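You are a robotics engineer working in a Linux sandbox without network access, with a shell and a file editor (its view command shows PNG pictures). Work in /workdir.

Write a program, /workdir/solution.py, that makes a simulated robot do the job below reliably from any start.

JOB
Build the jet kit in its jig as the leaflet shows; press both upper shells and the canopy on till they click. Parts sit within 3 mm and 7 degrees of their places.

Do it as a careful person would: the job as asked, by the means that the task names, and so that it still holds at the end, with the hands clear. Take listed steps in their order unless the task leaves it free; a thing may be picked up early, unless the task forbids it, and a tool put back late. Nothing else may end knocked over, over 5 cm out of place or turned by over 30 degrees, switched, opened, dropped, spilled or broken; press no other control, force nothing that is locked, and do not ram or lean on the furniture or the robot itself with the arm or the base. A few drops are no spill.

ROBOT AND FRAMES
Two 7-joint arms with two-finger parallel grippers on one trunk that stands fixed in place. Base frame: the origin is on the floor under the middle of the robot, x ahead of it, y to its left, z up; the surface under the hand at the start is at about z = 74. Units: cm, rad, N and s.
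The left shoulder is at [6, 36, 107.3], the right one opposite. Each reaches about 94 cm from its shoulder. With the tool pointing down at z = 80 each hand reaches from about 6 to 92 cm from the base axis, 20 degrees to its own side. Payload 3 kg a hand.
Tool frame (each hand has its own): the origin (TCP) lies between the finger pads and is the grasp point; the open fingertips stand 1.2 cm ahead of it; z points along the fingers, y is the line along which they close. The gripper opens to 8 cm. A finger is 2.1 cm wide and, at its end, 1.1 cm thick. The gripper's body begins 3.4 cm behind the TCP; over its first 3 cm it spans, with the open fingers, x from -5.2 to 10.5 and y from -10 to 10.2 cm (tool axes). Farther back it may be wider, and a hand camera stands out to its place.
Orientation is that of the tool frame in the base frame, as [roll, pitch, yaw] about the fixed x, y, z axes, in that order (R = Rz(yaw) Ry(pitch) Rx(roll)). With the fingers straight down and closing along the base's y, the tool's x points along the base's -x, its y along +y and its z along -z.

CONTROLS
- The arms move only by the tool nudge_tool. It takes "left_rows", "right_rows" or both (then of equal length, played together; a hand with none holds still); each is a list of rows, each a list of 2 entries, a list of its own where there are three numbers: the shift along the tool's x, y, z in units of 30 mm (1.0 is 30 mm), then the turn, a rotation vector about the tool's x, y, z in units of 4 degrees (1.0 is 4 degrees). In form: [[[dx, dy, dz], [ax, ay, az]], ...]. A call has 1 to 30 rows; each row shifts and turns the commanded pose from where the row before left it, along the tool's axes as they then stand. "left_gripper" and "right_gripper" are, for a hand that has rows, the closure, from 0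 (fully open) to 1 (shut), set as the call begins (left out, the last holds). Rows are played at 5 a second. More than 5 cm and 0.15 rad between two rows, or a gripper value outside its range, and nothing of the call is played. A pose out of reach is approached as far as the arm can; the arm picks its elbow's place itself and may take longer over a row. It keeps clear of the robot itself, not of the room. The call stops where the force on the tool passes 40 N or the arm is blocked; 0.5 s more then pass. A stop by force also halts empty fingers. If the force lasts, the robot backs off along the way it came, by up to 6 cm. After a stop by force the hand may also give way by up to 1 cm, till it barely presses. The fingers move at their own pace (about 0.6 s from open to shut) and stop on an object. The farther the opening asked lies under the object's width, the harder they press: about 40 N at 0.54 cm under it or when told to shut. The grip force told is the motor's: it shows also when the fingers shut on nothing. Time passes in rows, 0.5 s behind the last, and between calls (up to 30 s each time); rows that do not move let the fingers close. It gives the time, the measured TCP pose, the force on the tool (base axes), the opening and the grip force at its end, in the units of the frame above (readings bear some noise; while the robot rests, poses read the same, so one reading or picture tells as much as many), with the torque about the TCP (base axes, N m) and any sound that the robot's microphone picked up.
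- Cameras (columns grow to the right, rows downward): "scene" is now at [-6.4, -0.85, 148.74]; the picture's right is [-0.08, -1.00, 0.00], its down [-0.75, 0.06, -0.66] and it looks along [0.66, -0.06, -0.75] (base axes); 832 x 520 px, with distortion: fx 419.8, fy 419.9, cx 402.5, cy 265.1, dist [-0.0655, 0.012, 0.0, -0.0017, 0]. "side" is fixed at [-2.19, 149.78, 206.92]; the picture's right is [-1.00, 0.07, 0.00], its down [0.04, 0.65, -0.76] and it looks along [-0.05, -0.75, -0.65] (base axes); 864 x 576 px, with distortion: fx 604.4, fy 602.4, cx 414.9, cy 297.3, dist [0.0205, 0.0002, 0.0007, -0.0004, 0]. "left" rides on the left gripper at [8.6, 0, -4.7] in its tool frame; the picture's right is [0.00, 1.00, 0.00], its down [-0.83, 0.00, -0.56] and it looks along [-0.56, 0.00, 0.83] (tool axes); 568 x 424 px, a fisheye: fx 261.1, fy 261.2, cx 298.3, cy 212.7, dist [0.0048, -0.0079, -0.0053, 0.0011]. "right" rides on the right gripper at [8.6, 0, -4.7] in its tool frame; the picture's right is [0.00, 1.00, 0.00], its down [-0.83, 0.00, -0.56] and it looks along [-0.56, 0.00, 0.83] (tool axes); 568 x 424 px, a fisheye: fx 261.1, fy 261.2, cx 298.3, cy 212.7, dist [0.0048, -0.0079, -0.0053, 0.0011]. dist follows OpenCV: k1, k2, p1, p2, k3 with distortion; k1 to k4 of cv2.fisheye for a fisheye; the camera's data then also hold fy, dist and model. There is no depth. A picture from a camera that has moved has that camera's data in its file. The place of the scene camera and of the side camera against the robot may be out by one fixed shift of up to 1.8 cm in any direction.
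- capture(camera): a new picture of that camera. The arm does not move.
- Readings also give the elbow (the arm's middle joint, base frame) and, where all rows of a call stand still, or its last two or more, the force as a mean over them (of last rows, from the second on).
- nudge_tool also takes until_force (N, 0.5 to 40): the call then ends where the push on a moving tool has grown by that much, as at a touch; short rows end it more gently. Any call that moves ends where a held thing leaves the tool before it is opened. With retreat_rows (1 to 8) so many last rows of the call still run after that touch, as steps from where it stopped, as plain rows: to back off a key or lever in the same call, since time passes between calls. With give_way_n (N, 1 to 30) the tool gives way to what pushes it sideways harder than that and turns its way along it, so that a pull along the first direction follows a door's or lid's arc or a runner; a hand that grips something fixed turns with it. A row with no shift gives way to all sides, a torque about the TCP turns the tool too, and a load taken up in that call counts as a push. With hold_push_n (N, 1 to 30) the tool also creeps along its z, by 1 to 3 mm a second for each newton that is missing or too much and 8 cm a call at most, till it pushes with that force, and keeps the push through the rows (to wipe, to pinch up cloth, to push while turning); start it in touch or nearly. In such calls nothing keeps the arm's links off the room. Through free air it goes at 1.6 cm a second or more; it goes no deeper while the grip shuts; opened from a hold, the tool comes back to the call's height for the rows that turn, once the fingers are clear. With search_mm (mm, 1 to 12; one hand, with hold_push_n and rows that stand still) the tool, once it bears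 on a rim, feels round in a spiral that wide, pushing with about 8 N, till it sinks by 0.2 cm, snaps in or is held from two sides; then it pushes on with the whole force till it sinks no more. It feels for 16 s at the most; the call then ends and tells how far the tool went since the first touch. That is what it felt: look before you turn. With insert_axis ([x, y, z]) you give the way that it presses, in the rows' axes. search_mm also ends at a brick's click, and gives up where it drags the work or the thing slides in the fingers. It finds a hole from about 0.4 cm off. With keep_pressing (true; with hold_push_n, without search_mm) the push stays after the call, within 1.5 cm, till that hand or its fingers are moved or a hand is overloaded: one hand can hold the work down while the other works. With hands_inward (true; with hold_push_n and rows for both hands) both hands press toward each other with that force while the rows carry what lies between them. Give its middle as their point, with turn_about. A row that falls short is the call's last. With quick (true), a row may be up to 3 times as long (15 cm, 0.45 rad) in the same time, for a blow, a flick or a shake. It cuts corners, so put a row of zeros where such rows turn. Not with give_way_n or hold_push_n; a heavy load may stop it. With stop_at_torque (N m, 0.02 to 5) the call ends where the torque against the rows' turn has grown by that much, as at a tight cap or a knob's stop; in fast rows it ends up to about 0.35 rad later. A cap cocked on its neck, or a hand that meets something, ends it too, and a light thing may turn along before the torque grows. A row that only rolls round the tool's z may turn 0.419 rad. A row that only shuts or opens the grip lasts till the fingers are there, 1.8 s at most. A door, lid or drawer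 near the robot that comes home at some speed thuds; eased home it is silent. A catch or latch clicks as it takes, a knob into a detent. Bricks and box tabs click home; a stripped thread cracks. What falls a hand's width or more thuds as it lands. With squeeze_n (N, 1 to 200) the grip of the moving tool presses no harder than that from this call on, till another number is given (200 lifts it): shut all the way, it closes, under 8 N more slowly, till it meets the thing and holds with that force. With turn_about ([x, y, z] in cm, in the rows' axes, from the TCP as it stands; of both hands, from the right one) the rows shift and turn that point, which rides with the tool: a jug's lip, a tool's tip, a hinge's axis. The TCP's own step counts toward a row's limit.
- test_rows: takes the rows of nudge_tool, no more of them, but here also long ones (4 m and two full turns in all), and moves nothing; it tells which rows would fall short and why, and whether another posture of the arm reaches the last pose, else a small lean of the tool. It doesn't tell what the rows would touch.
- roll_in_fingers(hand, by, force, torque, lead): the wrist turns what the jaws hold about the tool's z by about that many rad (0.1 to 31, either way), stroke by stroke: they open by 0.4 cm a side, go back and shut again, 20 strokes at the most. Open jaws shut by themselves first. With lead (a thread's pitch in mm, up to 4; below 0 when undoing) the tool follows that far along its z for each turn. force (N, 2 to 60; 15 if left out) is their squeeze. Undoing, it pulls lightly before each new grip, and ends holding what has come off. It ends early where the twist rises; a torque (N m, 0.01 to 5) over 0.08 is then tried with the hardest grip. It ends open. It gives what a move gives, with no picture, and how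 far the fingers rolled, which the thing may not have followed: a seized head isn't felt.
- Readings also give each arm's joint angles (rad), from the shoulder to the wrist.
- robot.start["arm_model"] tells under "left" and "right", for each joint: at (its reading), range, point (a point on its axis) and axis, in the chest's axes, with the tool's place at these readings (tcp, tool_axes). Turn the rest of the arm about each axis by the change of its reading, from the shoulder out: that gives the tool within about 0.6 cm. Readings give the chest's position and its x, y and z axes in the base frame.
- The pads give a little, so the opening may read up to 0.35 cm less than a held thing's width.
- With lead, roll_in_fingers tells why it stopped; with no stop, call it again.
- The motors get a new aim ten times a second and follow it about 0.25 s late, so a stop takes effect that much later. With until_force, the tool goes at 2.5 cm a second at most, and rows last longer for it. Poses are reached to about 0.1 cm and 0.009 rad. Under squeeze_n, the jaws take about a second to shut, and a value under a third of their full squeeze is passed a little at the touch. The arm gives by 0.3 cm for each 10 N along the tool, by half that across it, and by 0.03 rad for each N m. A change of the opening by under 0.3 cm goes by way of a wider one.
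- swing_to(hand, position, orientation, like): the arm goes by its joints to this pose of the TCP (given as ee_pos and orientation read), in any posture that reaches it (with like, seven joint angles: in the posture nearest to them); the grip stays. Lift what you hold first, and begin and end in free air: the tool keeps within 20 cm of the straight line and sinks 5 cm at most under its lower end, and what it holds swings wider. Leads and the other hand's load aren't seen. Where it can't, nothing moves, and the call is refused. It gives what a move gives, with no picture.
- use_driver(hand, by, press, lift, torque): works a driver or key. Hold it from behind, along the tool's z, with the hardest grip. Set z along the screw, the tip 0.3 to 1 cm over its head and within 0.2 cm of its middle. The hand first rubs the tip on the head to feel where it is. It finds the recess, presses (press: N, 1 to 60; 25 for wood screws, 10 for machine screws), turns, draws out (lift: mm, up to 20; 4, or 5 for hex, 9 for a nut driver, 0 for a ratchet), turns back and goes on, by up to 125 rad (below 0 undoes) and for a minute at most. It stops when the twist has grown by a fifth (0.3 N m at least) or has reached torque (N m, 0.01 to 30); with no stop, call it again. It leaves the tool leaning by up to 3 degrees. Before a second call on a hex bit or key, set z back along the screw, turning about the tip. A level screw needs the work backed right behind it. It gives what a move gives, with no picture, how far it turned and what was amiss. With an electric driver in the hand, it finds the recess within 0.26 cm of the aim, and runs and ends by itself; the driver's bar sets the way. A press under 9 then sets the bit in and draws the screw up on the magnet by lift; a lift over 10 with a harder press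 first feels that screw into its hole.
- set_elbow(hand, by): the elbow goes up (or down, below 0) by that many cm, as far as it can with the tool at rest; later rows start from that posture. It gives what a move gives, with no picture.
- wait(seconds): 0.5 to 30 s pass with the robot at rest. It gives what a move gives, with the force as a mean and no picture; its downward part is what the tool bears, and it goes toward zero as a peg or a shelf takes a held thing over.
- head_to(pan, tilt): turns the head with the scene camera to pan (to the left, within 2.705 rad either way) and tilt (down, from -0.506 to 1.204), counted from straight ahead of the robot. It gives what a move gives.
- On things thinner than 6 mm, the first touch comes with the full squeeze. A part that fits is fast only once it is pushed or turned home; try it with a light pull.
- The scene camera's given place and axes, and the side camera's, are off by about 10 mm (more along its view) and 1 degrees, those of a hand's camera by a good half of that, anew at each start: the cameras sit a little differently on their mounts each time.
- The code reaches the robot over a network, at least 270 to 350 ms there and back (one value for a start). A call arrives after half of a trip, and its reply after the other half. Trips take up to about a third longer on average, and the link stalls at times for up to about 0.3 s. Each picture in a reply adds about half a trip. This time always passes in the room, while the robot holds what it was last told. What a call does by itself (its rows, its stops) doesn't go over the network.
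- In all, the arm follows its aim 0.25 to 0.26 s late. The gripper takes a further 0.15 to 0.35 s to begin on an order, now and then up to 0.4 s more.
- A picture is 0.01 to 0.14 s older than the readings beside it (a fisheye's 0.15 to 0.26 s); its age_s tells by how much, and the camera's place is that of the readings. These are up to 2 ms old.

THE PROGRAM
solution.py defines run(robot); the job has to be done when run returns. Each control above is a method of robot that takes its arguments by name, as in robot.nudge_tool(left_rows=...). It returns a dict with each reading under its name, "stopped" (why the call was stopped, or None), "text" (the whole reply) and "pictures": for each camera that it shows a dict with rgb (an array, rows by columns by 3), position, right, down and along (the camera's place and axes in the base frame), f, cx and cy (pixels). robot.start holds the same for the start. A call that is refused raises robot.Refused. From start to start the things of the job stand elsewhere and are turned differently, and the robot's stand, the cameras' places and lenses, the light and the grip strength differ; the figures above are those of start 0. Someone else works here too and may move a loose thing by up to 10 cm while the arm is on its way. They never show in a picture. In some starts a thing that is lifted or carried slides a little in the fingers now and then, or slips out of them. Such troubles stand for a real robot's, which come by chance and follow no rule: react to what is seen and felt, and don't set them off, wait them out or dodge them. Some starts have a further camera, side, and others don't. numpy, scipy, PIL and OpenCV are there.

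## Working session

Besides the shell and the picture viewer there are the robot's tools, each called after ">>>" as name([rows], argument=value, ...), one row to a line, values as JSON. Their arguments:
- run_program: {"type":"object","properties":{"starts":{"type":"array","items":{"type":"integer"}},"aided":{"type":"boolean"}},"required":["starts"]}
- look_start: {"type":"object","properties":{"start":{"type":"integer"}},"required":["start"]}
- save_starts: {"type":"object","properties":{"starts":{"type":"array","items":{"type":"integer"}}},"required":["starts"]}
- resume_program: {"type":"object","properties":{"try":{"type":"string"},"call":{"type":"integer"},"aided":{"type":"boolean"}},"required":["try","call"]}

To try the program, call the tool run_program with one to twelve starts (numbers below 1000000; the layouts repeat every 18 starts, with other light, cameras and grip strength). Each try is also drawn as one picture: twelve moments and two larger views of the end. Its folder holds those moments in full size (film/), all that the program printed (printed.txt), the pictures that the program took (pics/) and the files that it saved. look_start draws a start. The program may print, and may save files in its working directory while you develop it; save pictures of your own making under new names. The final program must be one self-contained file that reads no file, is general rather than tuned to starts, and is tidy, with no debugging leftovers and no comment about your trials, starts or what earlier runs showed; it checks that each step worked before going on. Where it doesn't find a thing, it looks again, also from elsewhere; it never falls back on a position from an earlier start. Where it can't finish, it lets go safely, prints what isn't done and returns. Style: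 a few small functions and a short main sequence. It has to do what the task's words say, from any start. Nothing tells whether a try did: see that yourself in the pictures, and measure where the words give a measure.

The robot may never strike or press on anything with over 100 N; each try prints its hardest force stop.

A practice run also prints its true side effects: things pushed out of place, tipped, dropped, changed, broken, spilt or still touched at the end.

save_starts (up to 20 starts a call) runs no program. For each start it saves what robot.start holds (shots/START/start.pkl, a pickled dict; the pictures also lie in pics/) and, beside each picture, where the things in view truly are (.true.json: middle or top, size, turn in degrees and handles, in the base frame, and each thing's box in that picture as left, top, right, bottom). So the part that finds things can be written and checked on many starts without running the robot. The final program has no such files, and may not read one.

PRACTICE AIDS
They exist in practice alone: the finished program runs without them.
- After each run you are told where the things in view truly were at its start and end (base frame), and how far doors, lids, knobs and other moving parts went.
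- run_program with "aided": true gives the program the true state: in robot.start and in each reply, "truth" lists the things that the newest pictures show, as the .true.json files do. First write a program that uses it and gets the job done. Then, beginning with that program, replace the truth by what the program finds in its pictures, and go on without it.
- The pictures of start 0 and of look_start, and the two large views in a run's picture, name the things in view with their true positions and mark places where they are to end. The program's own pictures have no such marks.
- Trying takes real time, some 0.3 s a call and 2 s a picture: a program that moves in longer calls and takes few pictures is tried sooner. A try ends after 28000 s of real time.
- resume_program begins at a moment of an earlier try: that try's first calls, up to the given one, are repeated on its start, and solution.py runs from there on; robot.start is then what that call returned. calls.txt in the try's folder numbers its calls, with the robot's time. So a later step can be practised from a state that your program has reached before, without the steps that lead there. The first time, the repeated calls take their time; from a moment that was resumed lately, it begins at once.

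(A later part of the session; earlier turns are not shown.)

```bash
cd /workdir && cat src/a_base.py src/d_arm.py src/h_bench.py
```

```text
"""Build the swing-wing trainer kit in its jig.

The hand cameras are calibrated on the grid of the cutting mat. Each part is found by matching its
shape to pictures, gripped where the hand has room both at the part and at its place, measured again
in the fingers, eased in by touch, and looked at afterwards. Lengths are in cm, angles in degrees.
A part's frame has x aft, y to starboard and z up; the jet's and the mat's have z = 0 on the mat.
"""
import itertools
import re
from contextlib import suppress
from dataclasses import dataclass
from functools import cache, cached_property

import cv2
import numpy as np
from numpy.linalg import inv, norm
from scipy.spatial import ConvexHull, KDTree
from scipy.spatial.transform import Rotation

cv2.setNumThreads(1)


class Trouble(Exception):
    """A step did not work out."""


class Lost(Trouble):
    """A part was sought everywhere in vain."""


class NoRoom(Trouble):
    """No hand can take any of the poses that would do."""


# ---------------------------------------------------------------- poses

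@cache
def turn(x=0, y=0, z=0):
    return Rotation.from_euler("xyz", (x, y, z), degrees=True).as_matrix()


def pose(at=(0, 0, 0), axes=np.eye(3)):
    result = np.eye(4)
    result[:3, :3], result[:3, 3] = axes, at
    return result


def twist(step):
    """The pose for a shift and a rotation vector (rad)."""
    return pose(step[:3], Rotation.from_rotvec(step[3:]).as_matrix())


def difference(start, end):
    """The shift and rotation vector that lead from one pose to another, in the axes of the first."""
    step = inv(start) @ end
    return np.r_[step[:3, 3], Rotation.from_matrix(step[:3, :3]).as_rotvec()]


def shifted(frame, by):
    return pose(frame[:3, 3] + by, frame[:3, :3])


def between(start, end, count):
    step = difference(start, end)
    return [start @ twist(step * share) for share in np.linspace(0, 1, count + 1)[1:]]


def moved(frame, points):
    return np.asarray(points) @ frame[:3, :3].T + frame[:3, 3]


def unit(vectors):
    return vectors / (norm(vectors, axis=-1, keepdims=True) + 1e-12)


def dot(a, b):
    return np.einsum("...i,...i", a, b)


def lattice(*axes):
    return np.stack(np.meshgrid(*axes, indexing="ij"), -1).astype(float)


UP = np.array([0.0, 0.0, 1.0])
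FINGERS_DOWN = turn(y=180)


# ---------------------------------------------------------------- arms

STILL = [[0, 0, 0], [0, 0, 0]]
FULL_OPENING = 8.0
PALM = np.array([((-2.1, -10.2, -11), (2.1, 10.2, -3.4)), ((-5.3, -1.6, -11), (0, 1.6, -4.4)),
                 ((0, -1.5, -8.5), (11, 1.5, -4.8)), ((-4.4, -4.4, -24), (4.4, 4.4, -9))])


class Arm:
    """One arm with its gripper and its hand camera."""

    def __init__(self, robot, side, sounds):
        self.robot, self.side, self.sounds = robot, side, sounds
        self.model = {key: np.array(value, float) for key, value in robot.start["arm_model"][side].items()}
        self.chest = pose(robot.start["chest position"], np.transpose(robot.start["chest axes"]))
        self.shoulder = moved(self.chest, self.model["point"][0])
        self.parking = pose(self.shoulder + (36, 0, 30), turn(y=150))
        self.load = self.held = self.imprint = self.plan = None
        self.mishaps = []
        self.read(robot.start)
        self.aim = self.tool
        self.given_mount = inv(self.tool) @ given_camera(robot.start["pictures"][side])
        self.mount = self.given_mount

    def read(self, reply):
        def value(name):
            return np.array(reply[f"{self.side}_{name}"], float)
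        self.tool = pose(value("ee_pos"), turn(*np.degrees(value("orientation"))))
        self.joints, self.gap, self.force = value("joint angles"), float(value("finger_gap")), value("force")
        self.stopped, self.fell_short = reply["stopped"], "out of reach" in reply["text"]
        self.listen(reply)

    def listen(self, reply):
        """Note the snap of a latch that takes and the pop of one that lets go."""
        for line in reply["text"].splitlines():
            self.sounds += re.findall("snap|pop", line) if line.startswith("heard") else []

    def chain(self, joints):
        """Tool poses, joint points and joint axes for rows of joint angles."""
        frames, points, axes = np.tile(self.chest, (len(joints), 1, 1)), [], []
        for axis, point, angle in zip(unit(self.model["axis"]), self.model["point"], (joints - self.model["at"]).T):
            points.append(frames[:, :3] @ np.r_[point, 1])
            axes.append(frames[:, :3, :3] @ axis)
            step = np.tile(np.eye(4), (len(joints), 1, 1))
            step[:, :3, :3] = Rotation.from_rotvec(angle[:, None] * axis).as_matrix()
            step[:, :3, 3] = point - step[:, :3, :3] @ point
            frames = frames @ step
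        return frames @ pose(self.model["tcp"], self.model["tool_axes"].T), np.stack(points, 1), np.stack(axes, 1)

    def postures(self, tools):
        """Elbow-up joint angles for tool poses, and how strained each is (infinite if out of reach)."""
        tools = np.array(tools)
        low, high = self.model["range"].T + [[.15], [-.15]]
        low[3] = .7
        out = tools[:, :3, 3] - 21 * tools[:, :3, 2] - self.shoulder
        joints = np.tile([0, .4, 0, 1.7, 0, 1, (low[6] + high[6]) / 2], (len(tools), 1))
        joints[:, 0] = np.arctan2(out[:, 1], out[:, 0]) * self.model["axis"][0, 2]
        now, _, axes = self.chain(joints)
        joints[:, 6] += dot(axes[:, 6], Rotation.from_matrix(tools[:, :3, :3] @ now[:, :3, :3].mT).as_rotvec())
        for damping in np.geomspace(100, .01, 14):
            upright = np.diag([0, 0, .02, 0, .002, 0, 0]) * (damping > .05)
            joints = np.clip(joints, low, high)
            now, points, axes = self.chain(joints)
            error = np.c_[tools[:, :3, 3] - now[:, :3, 3],
                          30 * Rotation.from_matrix(tools[:, :3, :3] @ now[:, :3, :3].mT).as_rotvec()]
            slope = np.concatenate([np.cross(axes, now[:, None, :3, 3] - points), 30 * axes], 2)
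            step = np.linalg.solve(slope @ slope.mT + upright + damping * np.eye(7),
                                   slope @ error[..., None] - (joints @ upright)[..., None])[..., 0]
            joints = joints + np.clip(step, -.4, .4)
        room = np.minimum(joints - low, high - joints)
        strain = (np.clip(1 - room / .4, 0, None) ** 2).sum(1) + .3 * joints[:, 2] ** 2
        for tool in self.mishaps:
            strain += 1.5 * ((norm((tools - tool)[:, :3, 3], axis=1) < 7) & (norm((tools - tool)[:, :3, :3], axis=(1, 2)) < .6))
        return joints, np.where((norm(error, axis=1) < .05) & (room.min(1) > -.01) & self.off_robot(tools), strain, np.inf)

    def off_robot(self, tools):
        """For which tool poses the hand keeps off the robot's platform and the columns under its shoulders."""
        frames, shoulder = inv(self.chest) @ tools, self.model["point"][0]
        x, y, z = np.moveaxis(frames[:, :3, :3] @ box_corners(PALM).reshape(-1, 3).T + frames[:, :3, 3:], 1, 0)
        return ~((x < 22) & (z < -30) | (np.hypot(x - shoulder[0], np.abs(y) - abs(shoulder[1])) < 14) & (z < 12)).any(1)

    def play(self, rows, opening=None, **options):
        if opening is not None:
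            options[f"{self.side}_gripper"] = float(np.clip(1 - opening / FULL_OPENING, 0, 1))
        self.read(self.robot.nudge_tool(**{f"{self.side}_rows": rows}, **options))

    def follow(self, path, rest=1, **options):
        """Take the tool through these poses, a row each; False if it was stopped or fell short on the way."""
        path = path or [self.aim]
        steps = [difference(a, b) for a, b in zip([self.aim] + path, path)]
        rows = [[(step[:3] / 3).tolist(), (np.degrees(step[3:]) / 4).tolist()] for step in steps] + [STILL] * rest
        for first in range(0, len(rows), 30):
            self.play(rows[first:first + 30], **options)
            if self.stopped or self.fell_short:
                self.aim = self.tool
                return False
        self.aim = path[-1]
        return True

    def glide(self, target, stride=4.0, **options):
        step = difference(self.aim, target)
        count = int(max(norm(step[:3]) / stride, norm(step[3:]) / .13)) + 1
        return self.follow(between(self.aim, target, count), **options)

    def home_in(self, target, radius=0.0):
        """Take the tool to a pose close by; work off what the joints fall short, and the drift of a long way."""
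        self.glide(target, stride=1.5)
        for _ in range(4):
            error = difference(self.tool, target)
            if self.stopped or norm(error[:3]) + radius * norm(error[3:]) < .05 + .004 * radius or norm(error[:3]) > 1.5:
                break
            if norm(error[:3]) > .25:
                self.aim = pose(self.tool[:3, 3], self.aim[:3, :3])
            self.follow([self.aim @ twist(error)])
        if self.stopped or norm(difference(self.tool, target)[:3]) > .4:
            raise Trouble(f"the {self.side} hand cannot get to its place")

    def feel(self, shift, force, stride=.15):
        """Move by a shift till something resists with that force; True if something did."""
        self.glide(shifted(self.aim, shift), stride, rest=0, until_force=force)
        return bool(self.stopped)

    def lean(self, way, force, shifts, **options):
        """Keep pressing along a way while the tool goes through some shifts in its own axes."""
        self.follow([self.aim @ pose(shift) for shift in shifts], rest=0, hold_push_n=force,
                    insert_axis=(way @ self.tool[:3, :3]).tolist(), **options)
        self.aim = self.tool

    def set_fingers(self, opening, **options):
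        self.play([STILL] * 3, opening, **options)

    def swing(self, target):
        """Go by the joints to a pose in free air."""
        (joints,), _ = self.postures([target])
        try:
            self.read(self.robot.swing_to(hand=self.side, position=target[:3, 3].tolist(), like=joints.tolist(),
                                          orientation=Rotation.from_matrix(target[:3, :3]).as_euler("xyz").tolist()))
        except self.robot.Refused:
            return False
        arrived = not self.stopped and norm((target - self.tool)[:3, 3]) < .7
        self.aim = target if arrived else self.tool
        return arrived

    def picture(self):
        reply = self.robot.capture(camera=self.side)
        self.listen(reply)
        return Picture(reply["pictures"][self.side], self)


# ---------------------------------------------------------------- the bench, and moving about over it

def rim(corners, z):
    ring = corners[[[0, 0], [1, 0], [1, 1], [0, 1], [0, 0]], (0, 1)]
    points = np.vstack([np.linspace(a, b, int(norm(b - a) / .4)) for a, b in zip(ring, ring[1:])])
    return np.c_[points, np.full(len(points), z)]


MAT_RIM = rim(MAT_CORNERS, 0)
SURROUNDINGS = np.vstack([rim(TABLE_CORNERS, -MAT_THICKNESS),
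                          [(x, 20 + .66 * z, z - MAT_THICKNESS) for x in range(-18, 30) for z in range(26)]])
WALL = 71.5
TALLEST_LOOSE = 3.5
MAT_PULL = 10.0


@dataclass(eq=False)
class Thing:
    """A part, where it is (None if that isn't known) and was last, and the step that it fulfils once it is fitted."""
    kind: str
    where: np.ndarray = None
    step: Step = None
    last: np.ndarray = None
    vain_searches: int = 0

    @property
    def shape(self):
        return SHAPES[self.kind]

    @property
    def centre(self):
        return moved(self.where, self.shape.centre)

    @property
    def cloud(self):
        return moved(self.where, self.shape.cloud)


class Bench:
    """The arms, the frames of the mat and the table, and all things on them."""

    def __init__(self, robot):
        self.robot, self.sounds = robot, []
        self.arms = [Arm(robot, side, self.sounds) for side in ("left", "right")]
        self.mat = self.table = pose((62, 0, 75), turn(z=-90))
        self.fixtures, self.hull = Thing("fixtures"), Thing("hull")
        self.parts = [Thing(step.kind) for step in LEAFLET]
        self.pulled, self.doubt, self.shoved = False, None, []

    def known(self, *without):
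        return [thing for thing in [self.fixtures, self.hull, *self.parts] if thing.where is not None and thing not in without]

    def loose(self, *without):
        return [thing for thing in self.known(self.fixtures, self.hull, *without) if not thing.step]

    def host(self, step):
        return next(thing for thing in [self.hull, *self.parts] if thing.kind == step.host)

    def place(self, step):
        host = self.host(step)
        frame = host.where if host is self.hull or host.step else self.place(next(s for s in LEAFLET if s.kind == host.kind))
        return frame @ pose(step.at)

    def is_done(self, step):
        return any(thing.step is step for thing in self.parts)

    def unlatched(self):
        """How many of the fitted parts that should click are not latched, going by the snaps and pops heard."""
        latches = sum(thing.step.clicks for thing in self.parts if thing.step)
        return max(0, latches - self.sounds.count("snap") + self.sounds.count("pop"))

    def rides_on_mat(self, thing):
        points = moved(inv(self.mat), thing.cloud)
        return points[:, 2].min() > -.2 and within(MAT_CORNERS, points.mean(0))

    def on_jet(self, where, shape):
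        x, y, z = moved(inv(self.hull.where) @ where, shape.centre)
        return bool(z > DECK and -16 < x < 24 and abs(y) < 14)

    def shift_mat(self, mat):
        for thing in [thing for thing in self.known() if self.rides_on_mat(thing)]:
            thing.where = mat @ inv(self.mat) @ thing.where
        self.mat = mat

    def carry_jet(self, hull):
        for thing in [thing for thing in self.parts if thing.step] + [self.hull]:
            thing.where = hull @ inv(self.hull.where) @ thing.where

    def ground(self, points):
        """The height of what lies under points: the mat, the table or the floor."""
        table = np.where(within(TABLE_CORNERS, moved(inv(self.table), points)), self.table[2, 3] - MAT_THICKNESS, 0)
        return np.where(within(MAT_CORNERS, moved(inv(self.mat), points)), self.mat[2, 3], table)

    def obstacles(self, *without):
        return np.vstack([moved(self.mat, MAT_RIM), moved(self.table, SURROUNDINGS), *(t.cloud for t in self.known(*without))])

    def in_the_way(self, point, *without):
        """The triangles of the things that may hide what is near a point."""
        triangles = np.concatenate([NOTHING, *(moved(thing.where, thing.shape.triangles) for thing in self.known(*without))])
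        sizes = norm(np.ptp(triangles, axis=1), axis=1)
        return triangles[(norm(triangles.mean(1) - point, axis=1) < 9 + sizes / 2) & (sizes > .5)]

    def room(self, tool, boxes, cloud, most):
        """The clearance of boxes that ride on the tool, up to a limit."""
        corners, wrist = moved(tool, box_corners(boxes)), moved(inv(self.table) @ tool, (0, 0, -21))
        free = min((corners[..., 2] - self.ground(corners)).min() + .08,
                   WALL - max(moved(inv(self.table), corners)[..., 0].max(), wrist[0] + 12))
        return min(free, distance_to(boxes, moved(inv(tool), cloud), most)) if free > 0 else 0

    def route(self, arm, target, boxes, cloud):
        """Poses that lead up, round in the arm's natural way, and down to a target, no higher than is safe."""
        (goal,), _ = arm.postures([target])
        arc = arm.chain(np.linspace(arm.joints, goal, 60))[0]
        shares = np.linspace(0, 1, 60)[:, None]
        errors = (1 - shares) * difference(arc[0], arm.aim) + shares * difference(arc[-1], target)
        arc = np.array([frame @ twist(error) for frame, error in zip(arc, errors)])
        arc[:, 2, 3] = np.linspace(arm.aim[2, 3], target[2, 3], 60)
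        for height in np.arange(arc[:, 2, 3].min(), self.mat[2, 3] + 45, 1.5):
            arc[:, 2, 3] = np.maximum(arc[:, 2, 3], height)
            lowest = (arc[:, 2, :3] @ box_corners(boxes).reshape(-1, 3).T + arc[:, 2, 3:]).min()
            if lowest > self.mat[2, 3] + TALLEST_LOOSE and all(self.room(tool, boxes, cloud, 2) > 1.5 for tool in arc[::2]):
                break
        return list(arc)

    def travel(self, arm, target, **options):
        """Take a hand, and the thing that it holds, through free air to a pose."""
        for other in self.arms:
            if other is not arm:
                self.park(other)
        boxes = hand_boxes(0, max(arm.gap, options.get("opening", 0)))
        if arm.load:
            held = moved(arm.held, arm.load.shape.corners)
            boxes = np.concatenate([boxes, [(held.min(0), held.max(0))]])
        arc = self.route(arm, target, boxes, self.obstacles(arm.load))
        if arm.follow(paced([arm.aim, arc[0]]) + paced(arc) + paced([arc[-1], target], 2), **options):
            return
        if not arm.stopped:
            arm.glide(self.aloft(arm.aim))
        if arm.stopped or not (arm.swing(self.aloft(target)) and arm.glide(target)):
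            arm.mishaps.append(target)
            raise Trouble(f"the {arm.side} hand did not get through")

    def aloft(self, tool):
        return shifted(tool, UP * max(0, self.mat[2, 3] + 22 - tool[2, 3]))

    def park(self, arm):
        if norm((arm.aim - arm.parking)[:3, 3]) < 1:
            return
        arc = self.route(arm, arm.parking, hand_boxes(0, arm.gap), self.obstacles())
        arm.follow(paced([arm.aim, arc[0]]) + paced(arc[:30]))
        if not arm.swing(arm.parking) and not (arm.glide(shifted(arm.aim, 10 * UP)) and arm.swing(arm.parking)):
            raise Trouble(f"the {arm.side} arm cannot get out of the way")

    def easiest(self, tools, opening):
        """Of some tool poses, the one that an arm takes with the least strain and with room for its hand, and that arm."""
        cloud = self.obstacles()
        tools = [tool for tool in tools if self.room(tool, hand_boxes(opening, opening), cloud, .3) > .04]
        strains = np.array([arm.postures(tools)[1] + (arm.aim is arm.parking) / 2 for arm in self.arms if tools])
        if not np.isfinite(strains).any():
            raise NoRoom("no hand gets to where it is needed")
        arm, tool = np.unravel_index(strains.argmin(), strains.shape)
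        return self.arms[arm], tools[tool]

    def viewpoint(self, arm, eye, point, spin=None):
        """A free tool pose with the camera at the eye and the point in plain view, or None; spin is a wish for its yaw."""
        turns = np.array(list(itertools.product(range(0, 360, 15), (0, 18, 34))))
        tools = np.array([pose(axes=turn(z=yaw) @ turn(y=pitch) @ FINGERS_DOWN) for yaw, pitch in turns])
        tools[:, :3, 3] = eye - tools[:, :3, :3] @ arm.mount[:3, 3]
        rays = unit((inv(tools @ arm.mount) @ np.r_[point, 1])[:, :3])
        off = np.hypot(np.degrees(np.arcsin(rays[:, 0])) / 45, (np.degrees(np.arctan2(rays[:, 1], rays[:, 2])) + 17) / 20)
        joints, strain = arm.postures(tools)
        detour = np.abs(joints - arm.joints).sum(1) if spin is None else np.abs((turns[:, 0] - spin + 180) % 360 - 180) / 30
        costs, cloud = np.where(off < 1, strain + off ** 2 + detour, np.inf), self.obstacles()
        return next((tools[i] for i in costs.argsort() if costs[i] < np.inf
                     and self.room(tools[i], hand_boxes(0, FULL_OPENING), cloud, 3) > 2), None)

    def view(self, arm, eye, point, spin=None):
        """A list with the picture of a point from an eye, empty if the camera cannot get there."""
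        tool = self.viewpoint(arm, eye, point, spin)
        if tool is None:
            return []
        try:
            self.travel(arm, tool, opening=FULL_OPENING)
        except Trouble:
            return []
        return [arm.picture()]

    def reach_to(self, points):
        """How far points are from the nearer shoulder, seen from above."""
        return np.min([norm((points - arm.shoulder)[..., :2], axis=-1) for arm in self.arms], axis=0)

    def handiest(self, point):
        """The arm that is best placed to work at a point."""
        def awkwardness(arm):
            reach = norm((point - arm.shoulder)[:2])
            return max(reach - 65, 0) + 3 * max(38 - reach, 0) + 8 * (arm.aim[2, 3] > arm.parking[2, 3] - 1) + reach / 100
        return min(self.arms, key=awkwardness)

    def views_of(self, point, height, count=3, spin=0):
        """Pictures of a point from several sides."""
        arm, pictures = self.handiest(point), []
        inward = turn(z=spin) @ unit((arm.shoulder - point) * (1, 1, 0))
        for yaw, aside, above in ((115, .6, 1), (0, .6, 1), (-115, .6, 1), (0, 0, 1.1), (70, .8, 1), (-70, .8, 1), (180, .6, 1),
                                  (0, 1, 1.1), (0, .5, 1.5), (60, .7, 1.5), (-60, .7, 1.5)):
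            if len(pictures) < count:
                pictures += self.view(arm, point + height * (turn(z=yaw) @ inward * aside + above * UP), point)
        return pictures


def paced(path, stride=4):
    """Poses along a path, a row apart, that end with a pause; none if the path leads nowhere."""
    steps = np.array([difference(a, b) for a, b in zip(path, path[1:])])
    rows = np.r_[0, np.cumsum(np.maximum(norm(steps[:, :3], axis=1) / stride, norm(steps[:, 3:], axis=1) / .13) + 1e-9)]
    places = np.interp(np.linspace(0, rows[-1], int(rows[-1]) + 2)[1:], rows, np.arange(len(path)) * (1 - 1e-9))
    return [path[int(at)] @ twist(steps[int(at)] * (at % 1)) for at in places] + [path[-1]] if rows[-1] > 1e-4 else []
```

```bash
cd /workdir && cat src/i_look.py; cat dev/debug.py; cat dev/lab.py
```

```text
# ---------------------------------------------------------------- looking

PRESENT = .22
USUAL = {"tub": .44, "ballast": .27, "seat": .41, "intake": .48, "engine": .41, "tailplane": .57, "spar": .62, "front shell": .48,
         "rear shell": .5, "fin": .38, "canopy": .6, "nozzle": .4, "nose cone": .56, "starboard wing": .8, "port wing": .8}
PRESENT_ON_JET = {"ballast": .35, "canopy": .38, "front shell": .3, "engine": .28, "nozzle": .28}
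WHOLE_BENCH = np.array([(-58, -21), (62, 27.0)])


def glimpse_mat(bench):
    """A first idea of where the mat is, from the head's camera."""
    for arm in bench.arms:
        bench.park(arm)
    for pan, tilt in ((0, .85), (.3, .85), (-.3, .85), (0, 1.1), (0, .6)):
        bench.robot.head_to(pan=pan, tilt=tilt)
        mat = mat_outline([Picture(bench.robot.capture(camera="scene")["pictures"]["scene"])], bench.mat, .4)
        if mat is not None:
            return mat
    raise Trouble("the cutting mat is not in sight")


def fly_over(bench, arm, height=23):
    """Pictures of an arm's half of the bench, with the camera turned differently for each."""
    columns, way = ((-44, -27, -10), -1) if arm.side == "left" else ((41, 24, 7), 1)
    spots = [(x, y, 0) for y, order in ((-15, 1), (0, -1), (15, 1)) for x in columns[::order]]
    return [picture for count, spot in enumerate(moved(bench.table, spots))
            for picture in bench.view(arm, spot + height * UP, spot, way * (26 * count - 30))]


def on_grid(grid, rough):
    """The mat's frame from a frame on any crossing of its grid and a rough idea of it."""
    lines = (moved(inv(grid), rough[:3, 3])[:2] + GRID_CROSSING) / GRID_PITCH
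    return grid @ pose((*lines.round() * GRID_PITCH - GRID_CROSSING, 0))


def survey(bench):
    """Calibrate the hand cameras, and find the mat, the hull and the parts; True once that is done."""
    bench.mat = bench.table = glimpse_mat(bench)
    pictures = []
    for arm in bench.arms:
        arm.mount = arm.given_mount
        own = fly_over(bench, arm)
        grid, pictures = calibrate(arm, own, bench.mat), pictures + own
    rough = mat_outline(pictures, bench.mat, .3)
    bench.mat = bench.table = bench.fixtures.where = on_grid(grid, bench.mat if rough is None else rough)
    bench.hull.where = refine(SHAPES["hull"], bench.mat, nearest(pictures, bench.mat[:3, 3], 6), (.2, .2, .02, .1, .1, 1))[0]
    for kind, places in CRADLES.items():
        for thing, at in zip([thing for thing in bench.parts if thing.kind == kind], places):
            thing.where = bench.mat @ pose(at)
    sweep = Sweep(pictures, bench.mat, WHOLE_BENCH)
    for thing in sorted(bench.parts, key=lambda thing: -thing.shape.radius):
        if thing.where is None:
            match = find(bench, thing, sweep)
            note("found", thing.kind, match)
            thing.where = match.where if match.quality > PRESENT else None
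    return True


def find(bench, thing, sweep, *ruled_out):
    """The best match for a part in a sweep, away from other things and from points that are ruled out."""
    taken = np.vstack([moved(bench.table, SURROUNDINGS), *(other.cloud for other in bench.known(thing)), *ruled_out])
    centres = [other.centre for other in bench.known(thing, bench.fixtures)]
    return search(thing.kind, sweep, moved(inv(bench.mat), taken), lambda point: bench.in_the_way(point, thing), centres)


def follow_mat(bench, pictures):
    """Take up a small shift of the mat from the grid in some pictures."""
    grid = bench.mat @ pose((*GRID_CROSSING, 0))
    for _ in range(2):
        marks = [grid_marks(picture, grid) for picture in pictures]
        for spread in (12, 6, 3, 1.5, .7):
            axis, place, pixel, slope = grid_equations(pictures, marks, grid)
            if min(np.bincount(axis, minlength=2)) < 30:
                return
            step = grid_step(axis, place, pixel, slope[:, 6:], spread)[0]
            grid = grid @ twist([*step[:2], 0, 0, 0, step[2]])
    bench.shift_mat(grid @ pose((*-GRID_CROSSING, 0)))


def cradle_under(bench, kind, where):
    """The point of the cradle that holds a part in a pose, or None."""
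    return next((at for at in moved(bench.mat, CRADLES.get(kind, np.zeros((0, 3)))) if norm(at - where[:3, 3]) < .6), None)


def rested(bench, kind, where, pictures, others):
    """A measured pose made level where the part plainly lies flat on the ground or in its cradle."""
    shape, centre = SHAPES[kind], moved(where, SHAPES[kind].centre)
    if kind in ROUND and abs(where[2, 0]) < .7:
        where = where @ pose(axes=turn(x=-np.degrees(np.arctan2(where[2, 1], where[2, 2]))))
    rest = max(rests(kind), key=lambda rest: rest[2, :3] @ where[2, :3])
    tilt = Rotation.align_vectors([UP], [where[:3, :3] @ rest[2, :3]])[0]
    level = pose(centre, tilt.as_matrix()) @ pose(-centre) @ where
    cradle = cradle_under(bench, kind, where)
    rise = bench.ground(centre) - moved(level, shape.corners)[:, 2].min() if cradle is None else cradle[2] - level[2, 3]
    off = max(tilt.magnitude() * shape.radius / (.2 + .01 * shape.radius), abs(rise) / .25)
    level, support = refine(shape, shifted(level, rise * UP), pictures, (.2, .2, .005, .05, .05, 3), reaches=(4, 2), others=others)
    as_measured = refine(shape, where, pictures, (.1, .1, .1, 1, 1, 1), reaches=(2,), others=others)[1]
    return level if off < 1 or off < 3 and support > .92 * as_measured else where


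def askew(shape, where):
    """Poses near one, as of a part that has caught on a rim."""
    middle, tilt = pose(shape.centre), min(.25, .8 / shape.radius)
    return [where @ middle @ twist(np.r_[.55 * side + .25 * UP, lean * np.cross(UP, side)]) @ inv(middle)
            for side in np.vstack([np.eye(3)[:2], -np.eye(3)[:2]]) for lean in (-tilt, tilt)]


def close_look(bench, thing, guess):
    """The match for a loose part that may lie near a guess, from close by; of no quality if it is not there."""
    thing.where, centre = guess, moved(guess, thing.shape.centre)
    pictures = bench.views_of(centre, max(12, 1.7 * thing.shape.radius))
    others, on_jet = bench.in_the_way(centre, thing), bench.on_jet(guess, thing.shape)
    match = best_of(matched(thing.kind, where, pictures, bench.mat, others=others)
                    for where in [guess] + askew(thing.shape, guess) * on_jet)
    if pictures and (thing.kind not in CRADLES or not is_sure(thing, match)):
        patch = moved(inv(bench.mat), centre)[:2] + [[-1.5], [1.5]]
        match = best_of([match, find(bench, thing, Sweep(pictures, bench.mat, patch, thing.shape.radius + 2))])
    if match.quality:
        upturned = match.where @ pose(thing.shape.centre, turn(x=180)) @ pose(-thing.shape.centre)
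        match = best_of([match, matched(thing.kind, upturned, pictures, bench.mat, others=others)])
    for _ in range(3 if match.quality else 0):
        match = best_of([match, matched(thing.kind, match.where, pictures, bench.mat, others=others)])
    note("close", thing.kind, match)
    enough = PRESENT_ON_JET.get(thing.kind, PRESENT) if bench.on_jet(match.where, thing.shape) else PRESENT
    enough *= 1 if cradle_under(bench, thing.kind, match.where) is None else .65
    return Match(rested(bench, thing.kind, match.where, pictures, others), match.quality) if match.quality > enough else NO_MATCH


def is_sure(thing, match):
    return match.quality > .72 * USUAL[thing.kind]


def found_in(bench, thing, sweep, tried):
    """The best two poses for a part in a sweep, away from the points that were tried before."""
    for _ in range(2):
        match = find(bench, thing, sweep, *tried)
        note("wide", thing.kind, sweep.rise, match)
        if match.quality < .7 * PRESENT:
            return
        yield match.where
        tried.append(moved(match.where, thing.shape.cloud))


def guesses_near(bench, thing, tried):
    """Where a part may be: where it was last, on the ground near there, in its place, or on other things."""
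    yield thing.last
    centre = np.r_[moved(thing.last, thing.shape.centre)[:2], bench.mat[2, 3]]
    pictures = bench.views_of(centre, 21 - 2 * thing.vain_searches, 4, 50 * thing.vain_searches)
    patch = moved(inv(bench.mat), centre)[:2] + [[-14], [14]]
    yield from found_in(bench, thing, Sweep(pictures, bench.mat, patch), tried)
    free = [bench.place(step) for step in LEAFLET if step.kind == thing.kind and not bench.is_done(step)]
    yield from (place for place in free if norm((place[:3, 3] - centre)[:2]) < 10)
    yield from found_in(bench, thing, Sweep(pictures, bench.mat, patch, rise=6), [])


def guesses_anywhere(bench, thing, tried):
    pictures = [picture for arm in bench.arms for picture in fly_over(bench, arm, 21 + 2 * thing.vain_searches)]
    yield from found_in(bench, thing, Sweep(pictures, bench.mat, WHOLE_BENCH), tried)


def locate(bench, thing):
    """Measure a loose part, wherever it has got to; a poor match is taken only if there is no better one near by."""
    best, tried = NO_MATCH, []
    thing.last = thing.last if thing.where is None else thing.where
    for guesses in (() if thing.last is None else guesses_near(bench, thing, tried), guesses_anywhere(bench, thing, tried)):
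        for guess in guesses:
            best = best_of([best, close_look(bench, thing, guess)])
            if is_sure(thing, best):
                break
        thing.where = best.where if best.quality else None
        if best.quality:
            return
    thing.vain_searches += 1
    raise (Trouble if thing.vain_searches < 4 else Lost)(f"the {thing.kind} is nowhere to be seen")


def review(bench, point):
    """Look round a point, and find anew the loose parts that were near it and are not there any more."""
    pictures = bench.views_of(point, 21, 4)
    for thing in sorted(bench.loose(), key=lambda thing: -thing.shape.radius):
        if norm((thing.centre - point)[:2]) < 17:
            match = matched(thing.kind, thing.where, pictures, bench.mat, others=bench.in_the_way(thing.centre, thing))
            note("review", thing.kind, match, apart(thing.kind, thing.where, match.where))
            if match.quality < .8 * PRESENT or norm(moved(match.where, thing.shape.centre) - thing.centre) > .4:
                with suppress(Trouble):
                    locate(bench, thing)


def take_imprint(bench, arm, least_exposure=.8):
    """Note how the held part looks between the fingers; False if it is hidden, or does not show as it should."""
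    thing, picture = arm.load, arm.picture()
    where = picture.tool @ arm.held
    arm.imprint = Imprint(thing.shape, where, picture)
    in_sight = exposure(thing.shape, where, [picture], bench.in_the_way(thing.centre, thing))
    note("held", thing.kind, in_sight, arm.imprint.support, likeness(thing.shape, arm.imprint.seen, [picture], bench.mat), difference(arm.held, inv(picture.tool) @ arm.imprint.seen))
    return in_sight >= least_exposure and arm.imprint.support > .2 and likeness(thing.shape, arm.imprint.seen, [picture], bench.mat) > .04


def track_held(arm, picture):
    """Take up a slide of the held part in the fingers, if its imprint fits clearly better elsewhere."""
    def fitted(slide, spread, reaches):
        guess = picture.tool @ twist(slide) @ arm.held
        where, support = refine(arm.imprint, guess, [picture], spread, picture.tool[:3, :3], reaches)
        return Match(inv(picture.tool) @ where, support - .12 * apart(arm.load.kind, inv(picture.tool) @ where, arm.held))
    still, slid = fitted(np.zeros(6), (.01, .01, .01, .1, .1, .1), (2,)), NO_MATCH
    for yaws, enough in (([0], .65), ((-.08, .08), .45)):
        if max(still.quality, slid.quality) < enough:
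            slides = itertools.product(np.arange(-.8, .9, .4), [0], (-.4, 0, .4, .8), [0], np.arange(-.3, .4, .15), yaws)
            slid = best_of([slid, *(fitted(np.array(slide), (.2, .06, .2, 2, 5, 2), (5, 2)) for slide in slides)])
    note("track", arm.load.kind, len(arm.imprint.edges), still, slid, difference(arm.held, slid.where) if slid.quality else "")
    sank = (picture.tool @ (arm.held - slid.where))[2, 3] > .2
    if slid.quality > (1.22 if sank else 1.4) * still.quality + .03:
        arm.held = slid.where
    arm.load.where = picture.tool @ arm.held
    if max(still.quality, slid.quality) < .28:
        raise Trouble(f"the {arm.load.kind} has shifted in the fingers")


def measure_fitted(bench, thing, pictures, play):
    """Refine the pose of the hull, or of a part that sits level on it, by about so much."""
    spread = (play, play, .005, .05, .05, 20 * play / thing.shape.radius + .2)
    thing.where = refine(thing.shape, thing.where, pictures, spread, bench.mat[:3, :3], (7, 4, 2) if play > .09 else (3, 2),
                         bench.in_the_way(thing.centre, thing))[0]


def misfit(bench, step, where):
    """How far a pose of a part stands out of the place of a step, how far aside it is, and by how many degrees it is turned."""
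    place, middle = bench.place(step), pose(SHAPES[step.kind].centre)
    where = min((where @ same for same in symmetries(step.kind)), key=lambda where: norm(where - place))
    error = difference(place @ middle, where @ middle)
    note("misfit", step.kind, error)
    return -error[:3] @ step.way, norm(np.cross(error[:3], step.way)), np.degrees(norm(error[4:] if step.kind in ROUND else error[3:]))


def is_home(bench, step, where, out=0.0):
    """Whether a pose of a part is that of a step, or stands out of it by no more than so much."""
    proud, aside, angle = misfit(bench, step, where)
    most_aside, most_angle = (.65, 10) if not step.way[2] else (.45, 8) if step.depth > .8 else (.28, 6)
    return -.4 < proud < min(.22, .55 * step.depth) + out and aside < most_aside + min(out, .1) and angle < most_angle


def seen_home(bench, thing, step, pictures, out=0.0):
    """Whether pictures show a part in the place of a step rather than caught beside it; updates its pose."""
    place, others = bench.place(step), bench.in_the_way(bench.place(step)[:3, 3], thing)
    proud = [place @ pose(-np.array(step.way) * out) for out in np.arange(.4, step.depth + .4, .5)]
    seated = matched(thing.kind, place, pictures, bench.mat, (.2, .2, .15, 2, 2, 3), others)
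    rival = best_of(matched(thing.kind, where, pictures, bench.mat, others=others) for where in proud + askew(thing.shape, place))
    note("sits", thing.kind, seated, rival, difference(place, rival.where))
    match = seated if seated.quality > .87 * rival.quality else rival
    thing.where = match.where
    return is_home(bench, step, match.where, out) and match.quality > .5 * PRESENT


def look_at_jet(bench, point, height):
    """Pictures of a point on the jet from several sides; the mat and the hull are measured anew in them."""
    for last in (False, False, True):
        pictures = bench.views_of(point, height)
        follow_mat(bench, pictures)
        body = next((thing for thing in bench.parts if thing.kind == "rear shell" and thing.step), bench.hull)
        seen = refine(body.shape, body.where, pictures, (.2, .15, .1, .7, .5, 1), bench.mat[:3, :3], others=bench.in_the_way(point, body))
< truncated lines 263-268 >
...ed(bench, bench.hull, pictures, .1)
    return pictures


def sight_spar(bench, step):
    """Measure how the bare end of the spar stands, since the spar has some play in the hull."""
    spar = bench.host(step)
    pictures = look_at_jet(bench, moved(bench.place(step), -2.5 * np.array(step.way)), 11)
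    before = spar.where
    spar.where = refine(spar.shape, spar.where, pictures, (.08, .03, .005, 1.5, .05, 1), bench.mat[:3, :3], (4, 2),
                        bench.in_the_way(spar.centre, spar))[0]
    note("spar", difference(before, spar.where), difference(bench.hull.where @ pose((5.39, 0, 2.62)), spar.where))


def lean_of(bench, fin, pictures):
    """By how many degrees a fitted fin leans in its socket; updates its pose."""
    place, others = bench.place(fin.step), bench.in_the_way(fin.centre, fin)
    fin.where = best_of(matched("fin", place @ pose(axes=turn(x=lean)), pictures, bench.mat, (.15, .15, .1, 2, 1, 2), others)
                        for lean in (-4, 0, 4)).where
    note("lean", difference(place, fin.where))
    return abs(np.degrees(difference(place, fin.where)[3]))


def look_at_place(bench, step):
    """Pictures of the place of a step, in which the part that takes it is measured anew."""
    shape, host = SHAPES[step.kind], bench.host(step)
    pictures = look_at_jet(bench, moved(bench.place(step), shape.centre), max(12, 1.5 * shape.radius))
    if step.host == "spar":
        host.where = bench.place(host.step)
    elif step.host != "hull":
        measure_fitted(bench, host, pictures, .08)
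    return pictures


def inspect(bench, thing, step, out=0.0):
    """Look closely at a part that was let go in its place, and tell whether it sits there; a click has told already."""
    pictures = look_at_place(bench, step)
    if not seen_home(bench, thing, step, pictures, out) and not step.clicks:
        return False
    if step.way[2]:
        thing.where = bench.place(step)
        measure_fitted(bench, thing, pictures, .15)
    return True


# ---- development only
import pickle, time, os
np.set_printoptions(precision=2, suppress=True, linewidth=200)
DBG = dict(calls=0, pics=0, truth=None, bench=None, t=0)
def fmt(x):
    if isinstance(x, Match): return f"q{x.quality:.2f}"
    if isinstance(x, Plan):
        a, g = x.stations()[:2]; f = lambda T: f"{np.degrees(np.arccos(-T[2,2])):.0f}"
        return f"{x.arm.side} w{x.grip.width:.1f} tcp{x.grip.tool[:3,3]} lean{f(a)}/{f(g)} c{x.cost:.1f} from{moved(inv(DBG['bench'].mat),x.start[:3,3]).round(1)}"
    if isinstance(x, np.ndarray) and x.shape == (6,): return "[" + " ".join(f"{v:.2f}" for v in x[:3]) + "|" + " ".join(f"{v:.1f}" for v in np.degrees(x[3:])) + "]"
    if isinstance(x, np.ndarray) and x.shape == (3,): return "(" + " ".join(f"{v:.1f}" for v in x) + ")"
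    if isinstance(x, float): return f"{x:.2f}"
    return str(x)
_print = print
def note(*a):
    with open('notes.txt', 'a') as f: _print(f"{DBG['calls']}", *map(fmt, a), file=f)
def print(*a): note('!!', *a); _print(*a, flush=True)
SKIP = ()
class Spy:
    def __init__(s, r): s.r = r; s.start = r.start; s.Refused = r.Refused
    def __getattr__(s, n):
        f = getattr(s.r, n)
        def g(**k):
            r = f(**k); DBG['calls'] += 1
            if n == 'capture': DBG['pics'] += 1
            if r.get('truth'): DBG['truth'] = r['truth']
            t = r['text']
            if n != 'capture':
                sd = [s for s in ('left', 'right') if s + '_rows' in k or k.get('hand') == s] or ['left']; s_ = sd[0]
                with open('replies.txt', 'a') as o: _print(DBG['calls'], r.get('time_s'), n[:5], s_[0], len(k.get(s_ + '_rows', [])), {a: (round(b, 2) if isinstance(b, float) else b) for a, b in k.items() if isinstance(b, (int, float))}, r.get(s_ + '_ee_pos'), r.get(s_ + '_mean force') or r.get(s_ + '_force'), r.get(s_ + '_moment'), r.get(s_ + '_finger_gap'), '|', ' '.join(l for l in t.splitlines() if not l.startswith(('left_', 'right_', 'left joints allow', 'right joints allow', 'stops so far', 'chest', 'head pan', 'time_s', 'truth')))[:260], file=o)
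            if 'heard' in t: note('HEARD', [l for l in t.splitlines() if 'heard' in l])
            if 'out of reach' in t: note('SHORT', [l for l in t.splitlines() if 'out of reach' in l][0][-110:])
            if r.get('stopped') and 'until_force' not in k: note('STOP', n, r['stopped'], t.split('time_s')[0][:300])
            return r
        return g
def freeze(b):
    arms = [{k: v for k, v in vars(a).items() if k not in ('robot', 'load', 'plan', 'imprint')} for a in b.arms]
    th = lambda t: (t.kind, t.where, LEAFLET.index(t.step) if t.step else None)
    return dict(arms=arms, mat=b.mat, table=b.table, things=[th(t) for t in [b.fixtures, b.hull, *b.parts]], calls=DBG['calls'], sounds=list(b.sounds), extra=dict(pulled=b.pulled))
def thaw(robot, d):
    b = _Bench.__new__(_Bench); b.robot = robot; b.arms = []; b.doubt = None; b.shoved = []; b.sounds = list(d.get('sounds', []))
    for a in d['arms']:
        o = Arm.__new__(Arm); o.__dict__.update(dict(mishaps=[]) | a, robot=robot, sounds=b.sounds, load=None, plan=None, imprint=None); b.arms.append(o)
    b.mat, b.table = d['mat'], d['table']; vars(b).update(d.get('extra', dict(pulled=False)))
    b.fixtures, b.hull, *b.parts = [Thing(k, w, None if i is None else LEAFLET[i]) for k, w, i in d['things']]
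    DBG['calls'] = d['calls']
    for a in b.arms: a.play([STILL] * 2); a.aim = a.tool
    return b
_fit, _survey, _run, _Bench, _sits, _picture = fit, survey, run, Bench, inspect, Arm.picture
TRUE = {'nose ballast': 'ballast', 'cockpit tub': 'tub', 'ejection seat': 'seat', 'air intake': 'intake', 'spar carrier': 'spar', 'jet engine': 'engine',
        'exhaust nozzle': 'nozzle', 'tail fin': 'fin', 'starboard kit wing': 'starboard wing', 'port kit wing': 'port wing'}
def true_offset(thing, where=None):
    where = thing.where if where is None else where
    c = moved(where, (thing.shape.corners.min(0) + thing.shape.corners.max(0)) / 2)
    T = [t for t in DBG['truth'] or [] if TRUE.get(t['name'], t['name']) == thing.kind]
    if not T: return ''
    t = min(T, key=lambda t: norm(np.array(t['centre']) - c))
    dy = (t['yaw'] - np.degrees(np.arctan2(where[1, 0], where[0, 0])) + 180) % 360 - 180
    return f"TRUE{where[:3,:3].T @ (np.array(t['centre']) - c)} dyaw{dy:.0f} tilt{t['tilt']}/{np.degrees(np.arccos(min(1, where[2,2]))):.0f}"
def picture(arm):
    p = _picture(arm); b = DBG['bench']
    pickle.dump(dict(pic={k: v for k, v in vars(p).items() if k not in ('arm',)}, side=arm.side, state=freeze(b), held=arm.held, truth=DBG['truth'], load=arm.load and b.parts.index(arm.load)), open(f"p{DBG['calls']:04d}.pkl", 'wb'))
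    if arm.load and DBG['truth']: note('  inhand', true_offset(arm.load, p.tool @ arm.held))
    return p
Arm.picture = picture
def inspect(b, thing, step, **k):
    ok = _sits(b, thing, step, **k); note('=>', 'OK' if ok else 'NOT', step.kind, true_offset(thing, b.place(step)), f"cpu{time.process_time():.0f} real{time.time()-DBG['t']:.0f}"); return ok
_locate = locate
def locate(b, thing):
    _locate(b, thing); note('  located', true_offset(thing))
def fit(b, step):
    i = LEAFLET.index(step)
    if any(t.step is step for t in b.parts): return
    if i >= STOP_AT: raise Trouble('dev stop')
    if i in SKIP: return
    pickle.dump(freeze(b), open(f's{i:02d}.pkl', 'wb')); note('---', i, step.kind); _fit(b, step)
def survey(b):
    if RESUME: return True
    _survey(b); note('mat', b.mat[:3, 3].round(2).tolist(), difference(b.mat, b.hull.where), 'missing', [t.kind for t in b.parts if t.where is None]); return True
_recover = recover
def recover(b):
    import traceback, sys
    if not isinstance(sys.exception(), Trouble): note('EXC', traceback.format_exc()[-900:])
    _recover(b)
def run(robot):
    global Bench
    DBG['t'] = time.time(); robot = Spy(robot)
    b = DBG['bench'] = thaw(robot, pickle.load(open(RESUME, 'rb'))) if RESUME else _Bench(robot)
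    Bench = lambda r: b
    try: _run(robot)
    finally: note('end', f"rss{__import__('resource').getrusage(0).ru_maxrss//1024} pics{DBG['pics']} cpu{time.process_time():.0f} real{time.time()-DBG['t']:.0f}")
import sys,glob,pickle,time,json,os
sys.path.insert(0,'/workdir/dev')
for _f in sorted(glob.glob('/workdir/src/[a-y]_*.py')): exec(compile(open(_f).read(),_f,'exec'))
def note(*a): pass
from geo import show,grid,ruler,bright
np.set_printoptions(precision=2,suppress=True,linewidth=170)
def obj(cls,d):
    o=cls.__new__(cls); o.__dict__.update(d); return o
def load(run):
    d=pickle.load(open(glob.glob(f'/workdir/runs/{run}*/log.pkl')[0],'rb')); d['arms']=A={a['side']:obj(Arm,a) for a in d['arms']}
    d['pics']=[obj(Picture,dict(p,arm=A[p['arm']])) for p in d['pics']]; d['scene']=obj(Picture,d['scene']); return d
def mosaic(pics,mat,x0,x1,y0,y1,res,z=0,pw=12):
    xs,ys=np.arange(x0,x1,1/res),np.arange(y0,y1,1/res); acc=0;W=1e-30
    for p in pics:
        v,s=p.plan_view(mat,xs,ys,z); e=moved(inv(mat),p.eye); w=s*(1+((xs[:,None]-e[0])**2+(ys-e[1])**2)/e[2]**2)**-pw
        acc=acc+v*w[...,None]; W=W+w
    return np.ascontiguousarray((acc/W[...,None]).astype(np.uint8).transpose(1,0,2)[::-1])
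NAME={'nose ballast':'ballast','cockpit tub':'tub','ejection seat':'seat','air intake':'intake','spar carrier':'spar','tailplane':'tailplane'}
def crop(p,c,w,res,T=None,shape=None,others=None,gamma=.75):
    c=np.array(c,float); d=unit(c-p.eye); ex=unit(np.cross(p.camera[:3,1],d)); ey=np.cross(d,ex); F=pose(c,np.c_[ey,ex,-d]); g=(np.arange(int(w*res))+.5)/res-w/2
    im=np.ascontiguousarray(bright(cv2.remap(p.rgb,p.project(moved(F,lattice(g,g,[0])[:,:,0])),None,cv2.INTER_CUBIC),gamma))
    if T is not None:
        X=moved(T,shape.visible_edges(T,p,NOTHING if others is None else others)[0])-p.eye; Y=X*(norm(c-p.eye)/(X@d))[:,None]
        for u,v in zip((Y@ex+w/2)*res-.5,(Y@ey+w/2)*res-.5):
            if 0<=u<len(im)-1 and 0<=v<len(im)-1: im[int(v):int(v)+2,int(u):int(u)+2]=(255,0,255)
    return im
def rpy(T): return Rotation.from_matrix(T[:3,:3]).as_euler('xyz',degrees=True)
def true_pose(t):
    s=SHAPES[NAME[t['name']]]; R=turn(z=t['yaw']); return pose(np.array(t['centre'])-R@((s.corners.min(0)+s.corners.max(0))/2),R)
def groups(d):
    G={}
    for p in d['pics']:
        if p.tag!='s': G.setdefault(id(p.tag),(p.tag,[]))[1].append(p)
    return list(G.values())
RUNS=(18,19,21,22,24,25,27,28,31,35)
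def old(p):
    C=p.camera; return dict(rgb=p.rgb,position=C[:3,3],right=C[:3,0],down=C[:3,1],along=C[:3,2],f=p.focal[0],fy=p.focal[1],cx=p.centre[0],cy=p.centre[1],dist=p.dist,model='fisheye',gap=p.gap)
def multifit(build,par,inst,dof=(0,1,5),its=2,step=.15):
    """inst: [(T,pics)]; joint fit of the dimensions over all instances"""
    import mesh as M
    names=list(par); par=dict(par); inst=[[T,[old(p) for p in P]] for T,P in inst]; dof=list(dof); k=len(dof)
    for R in (4,3,2,2)[-its-1:]:
        me=M.Mesh(build(**par),step); dP=[me.pts(np.vstack([v for v,f in build(**{**par,n:par[n]+.01})]))-me.P for n in names]; rows=[]
        for j,(T,L) in enumerate(inst):
            for p in L:
                i,sil=me.visible(moved(inv(T),p['position'])); X=moved(T,me.P[i]); ok=M.free(p,M.proj(p,X)); i=i[ok];X=X[ok]
                if len(i)<3: continue
                uv,n,g,d,G,sc=M.profiles(p,X,me.T[i]@T[:3,:3].T,R); gl=g@T[:3,:3]; J=np.zeros((len(i),len(names)+k*len(inst)))
                J[:,:len(names)]=np.stack([(gl*q[i]).sum(1)*100 for q in dP],1); J[:,len(names)+k*j:][:,:k]=np.c_[gl,np.cross(me.P[i],gl)][:,dof]
                rows.append((J,*M.peaks(G,d),np.minimum(sc*me.len[i]/3,1)))
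        J,D,S,w=map(np.concatenate,zip(*rows)); x,H,sup=M.solve(J,D,S,w,np.eye(J.shape[1])*100,np.geomspace(R*.45,.6,8))
        for n,v in zip(names,x): par[n]+=v
        for j,it in enumerate(inst): e=np.zeros(6); e[dof]=x[len(names)+k*j:][:k]; it[0]=it[0]@twist(e)
    sd=np.sqrt(np.diag(inv(H+np.eye(len(H))))); print(len(inst),'sup %.2f'%sup,', '.join(f'{n}={par[n]:.2f}'+('?' if s>.015 else '') for n,s in zip(names,sd)))
    return par,[T for T,_ in inst]
LAID=[('engine',(11.17,-11,1.0)),('engine',(20.97,-11,1.0)),('nozzle',(27.84,-12.47,1.1)),('nozzle',(33.64,-12.47,1.1)),('fin',(41.28,-8.15,0)),('fin',(41.28,-12.95,0)),('starboard wing',(39.83,.5,1.74)),('port wing',(29.83,13,1.74)),('nose cone',(-15.5,-13.03,1.72)),('hull',(0,0,0))]
def exact(d):
    m=d['mat']; return pose((round((m[0,3]-.5)/5)*5+.5,round(m[1,3]/5)*5,75),turn(z=-90))
def nearby(P,c,r=19): return [p for p in P if norm((p.eye-c)[:2])<r and p.shows(p.project(np.array([c])))[0]]
def hull_pose(d):
    P=[p for p in d['pics'] if p.tag=='s']; return exact(d)
def laid_cloud(): return np.vstack([moved(pose(a),SHAPES[k].cloud) for k,a in LAID]+[SHAPES['fixtures'].cloud])
def best_views(P,c,n=4):
    Q=[p for p in P if p.shows(p.project(np.array([c])))[0]]; return sorted(Q,key=lambda p:norm(p.eye-c))[:n]
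class Fake:
    def __init__(s,n): s.start=pickle.load(open(f'/workdir/shots/{n%18}/start.pkl','rb'))
OFFS={0:(0,0),1:(10,10),2:(-5,-5),3:(-15,5),4:(-10,15),5:(-5,5),6:(0,10),7:(-10,0),8:(0,10),9:(10,0),10:(-20,10),11:(0,0),12:(-10,5),13:(-20,15),14:(10,10),15:(-15,5),16:(0,10),17:(10,0)}
def fake_bench(n,found):
    b=Bench(Fake(n)); dx,dy=OFFS[n%18]; b.mat=b.table=pose((65.5+dx,dy,75),turn(z=-90)); b.fixtures.where=b.hull.where=b.mat
    found=list(found)+[(k,b.mat@pose(a)) for k,A in CRADLES.items() for a in A if k!='hull' and k not in [f[0] for f in found]]
    for k,w in found: next(t for t in b.parts if t.kind==k and t.where is None).where=w
    return b
def describe(b,p):
    a,g=p.stations()[:2]; f=lambda T:f'{np.degrees(np.arccos(-T[2,2])):.0f}'; cl=None
    return f"{p.arm.side[0]} w{p.grip.width:.1f} c{p.grip.cost:.1f} lean{f(a)}/{f(g)}"
def loadp(f):
    d=pickle.load(open(f,'rb')); s=d['state']; b=Bench.__new__(Bench); b.pulled=False; b.shoved=[]; b.arms=[obj(Arm,dict(dict(mishaps=[]),**a,load=None)) for a in s['arms']]; b.mat,b.table=s['mat'],s['table']
    b.fixtures,b.hull,*b.parts=[Thing(k,w,None if i is None else LEAFLET[i]) for k,w,i in s['things']]
    for k,v in s.get('extra',{}).items(): setattr(b,k,v)
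    a=next(a for a in b.arms if a.side==d['side']); a.load=None if d['load'] is None else b.parts[d['load']]
    p=obj(Picture,dict(d['pic'],arm=a)); p.bench=b; p.truth=d.get('truth'); p.n=int(f[-8:-4]); return p
def pics(run,a=0,z=99999): return [loadp(f) for f in sorted(glob.glob(f'/workdir/runs/{run}*/p[0-9]*.pkl')) if a<=int(f[-8:-4])<=z]
def loads(run,i):
    s=pickle.load(open(glob.glob(f'/workdir/runs/{run}*/s{i:02d}.pkl')[0],'rb')); b=Bench.__new__(Bench); b.pulled=False; b.shoved=[]; b.arms=[obj(Arm,dict(dict(mishaps=[]),**a,load=None)) for a in s['arms']]; b.mat,b.table=s['mat'],s['table']
    b.fixtures,b.hull,*b.parts=[Thing(k,w,None if i is None else LEAFLET[i]) for k,w,i in s['things']]
    for k,v in s.get('extra',{}).items(): setattr(b,k,v)
    return b
```

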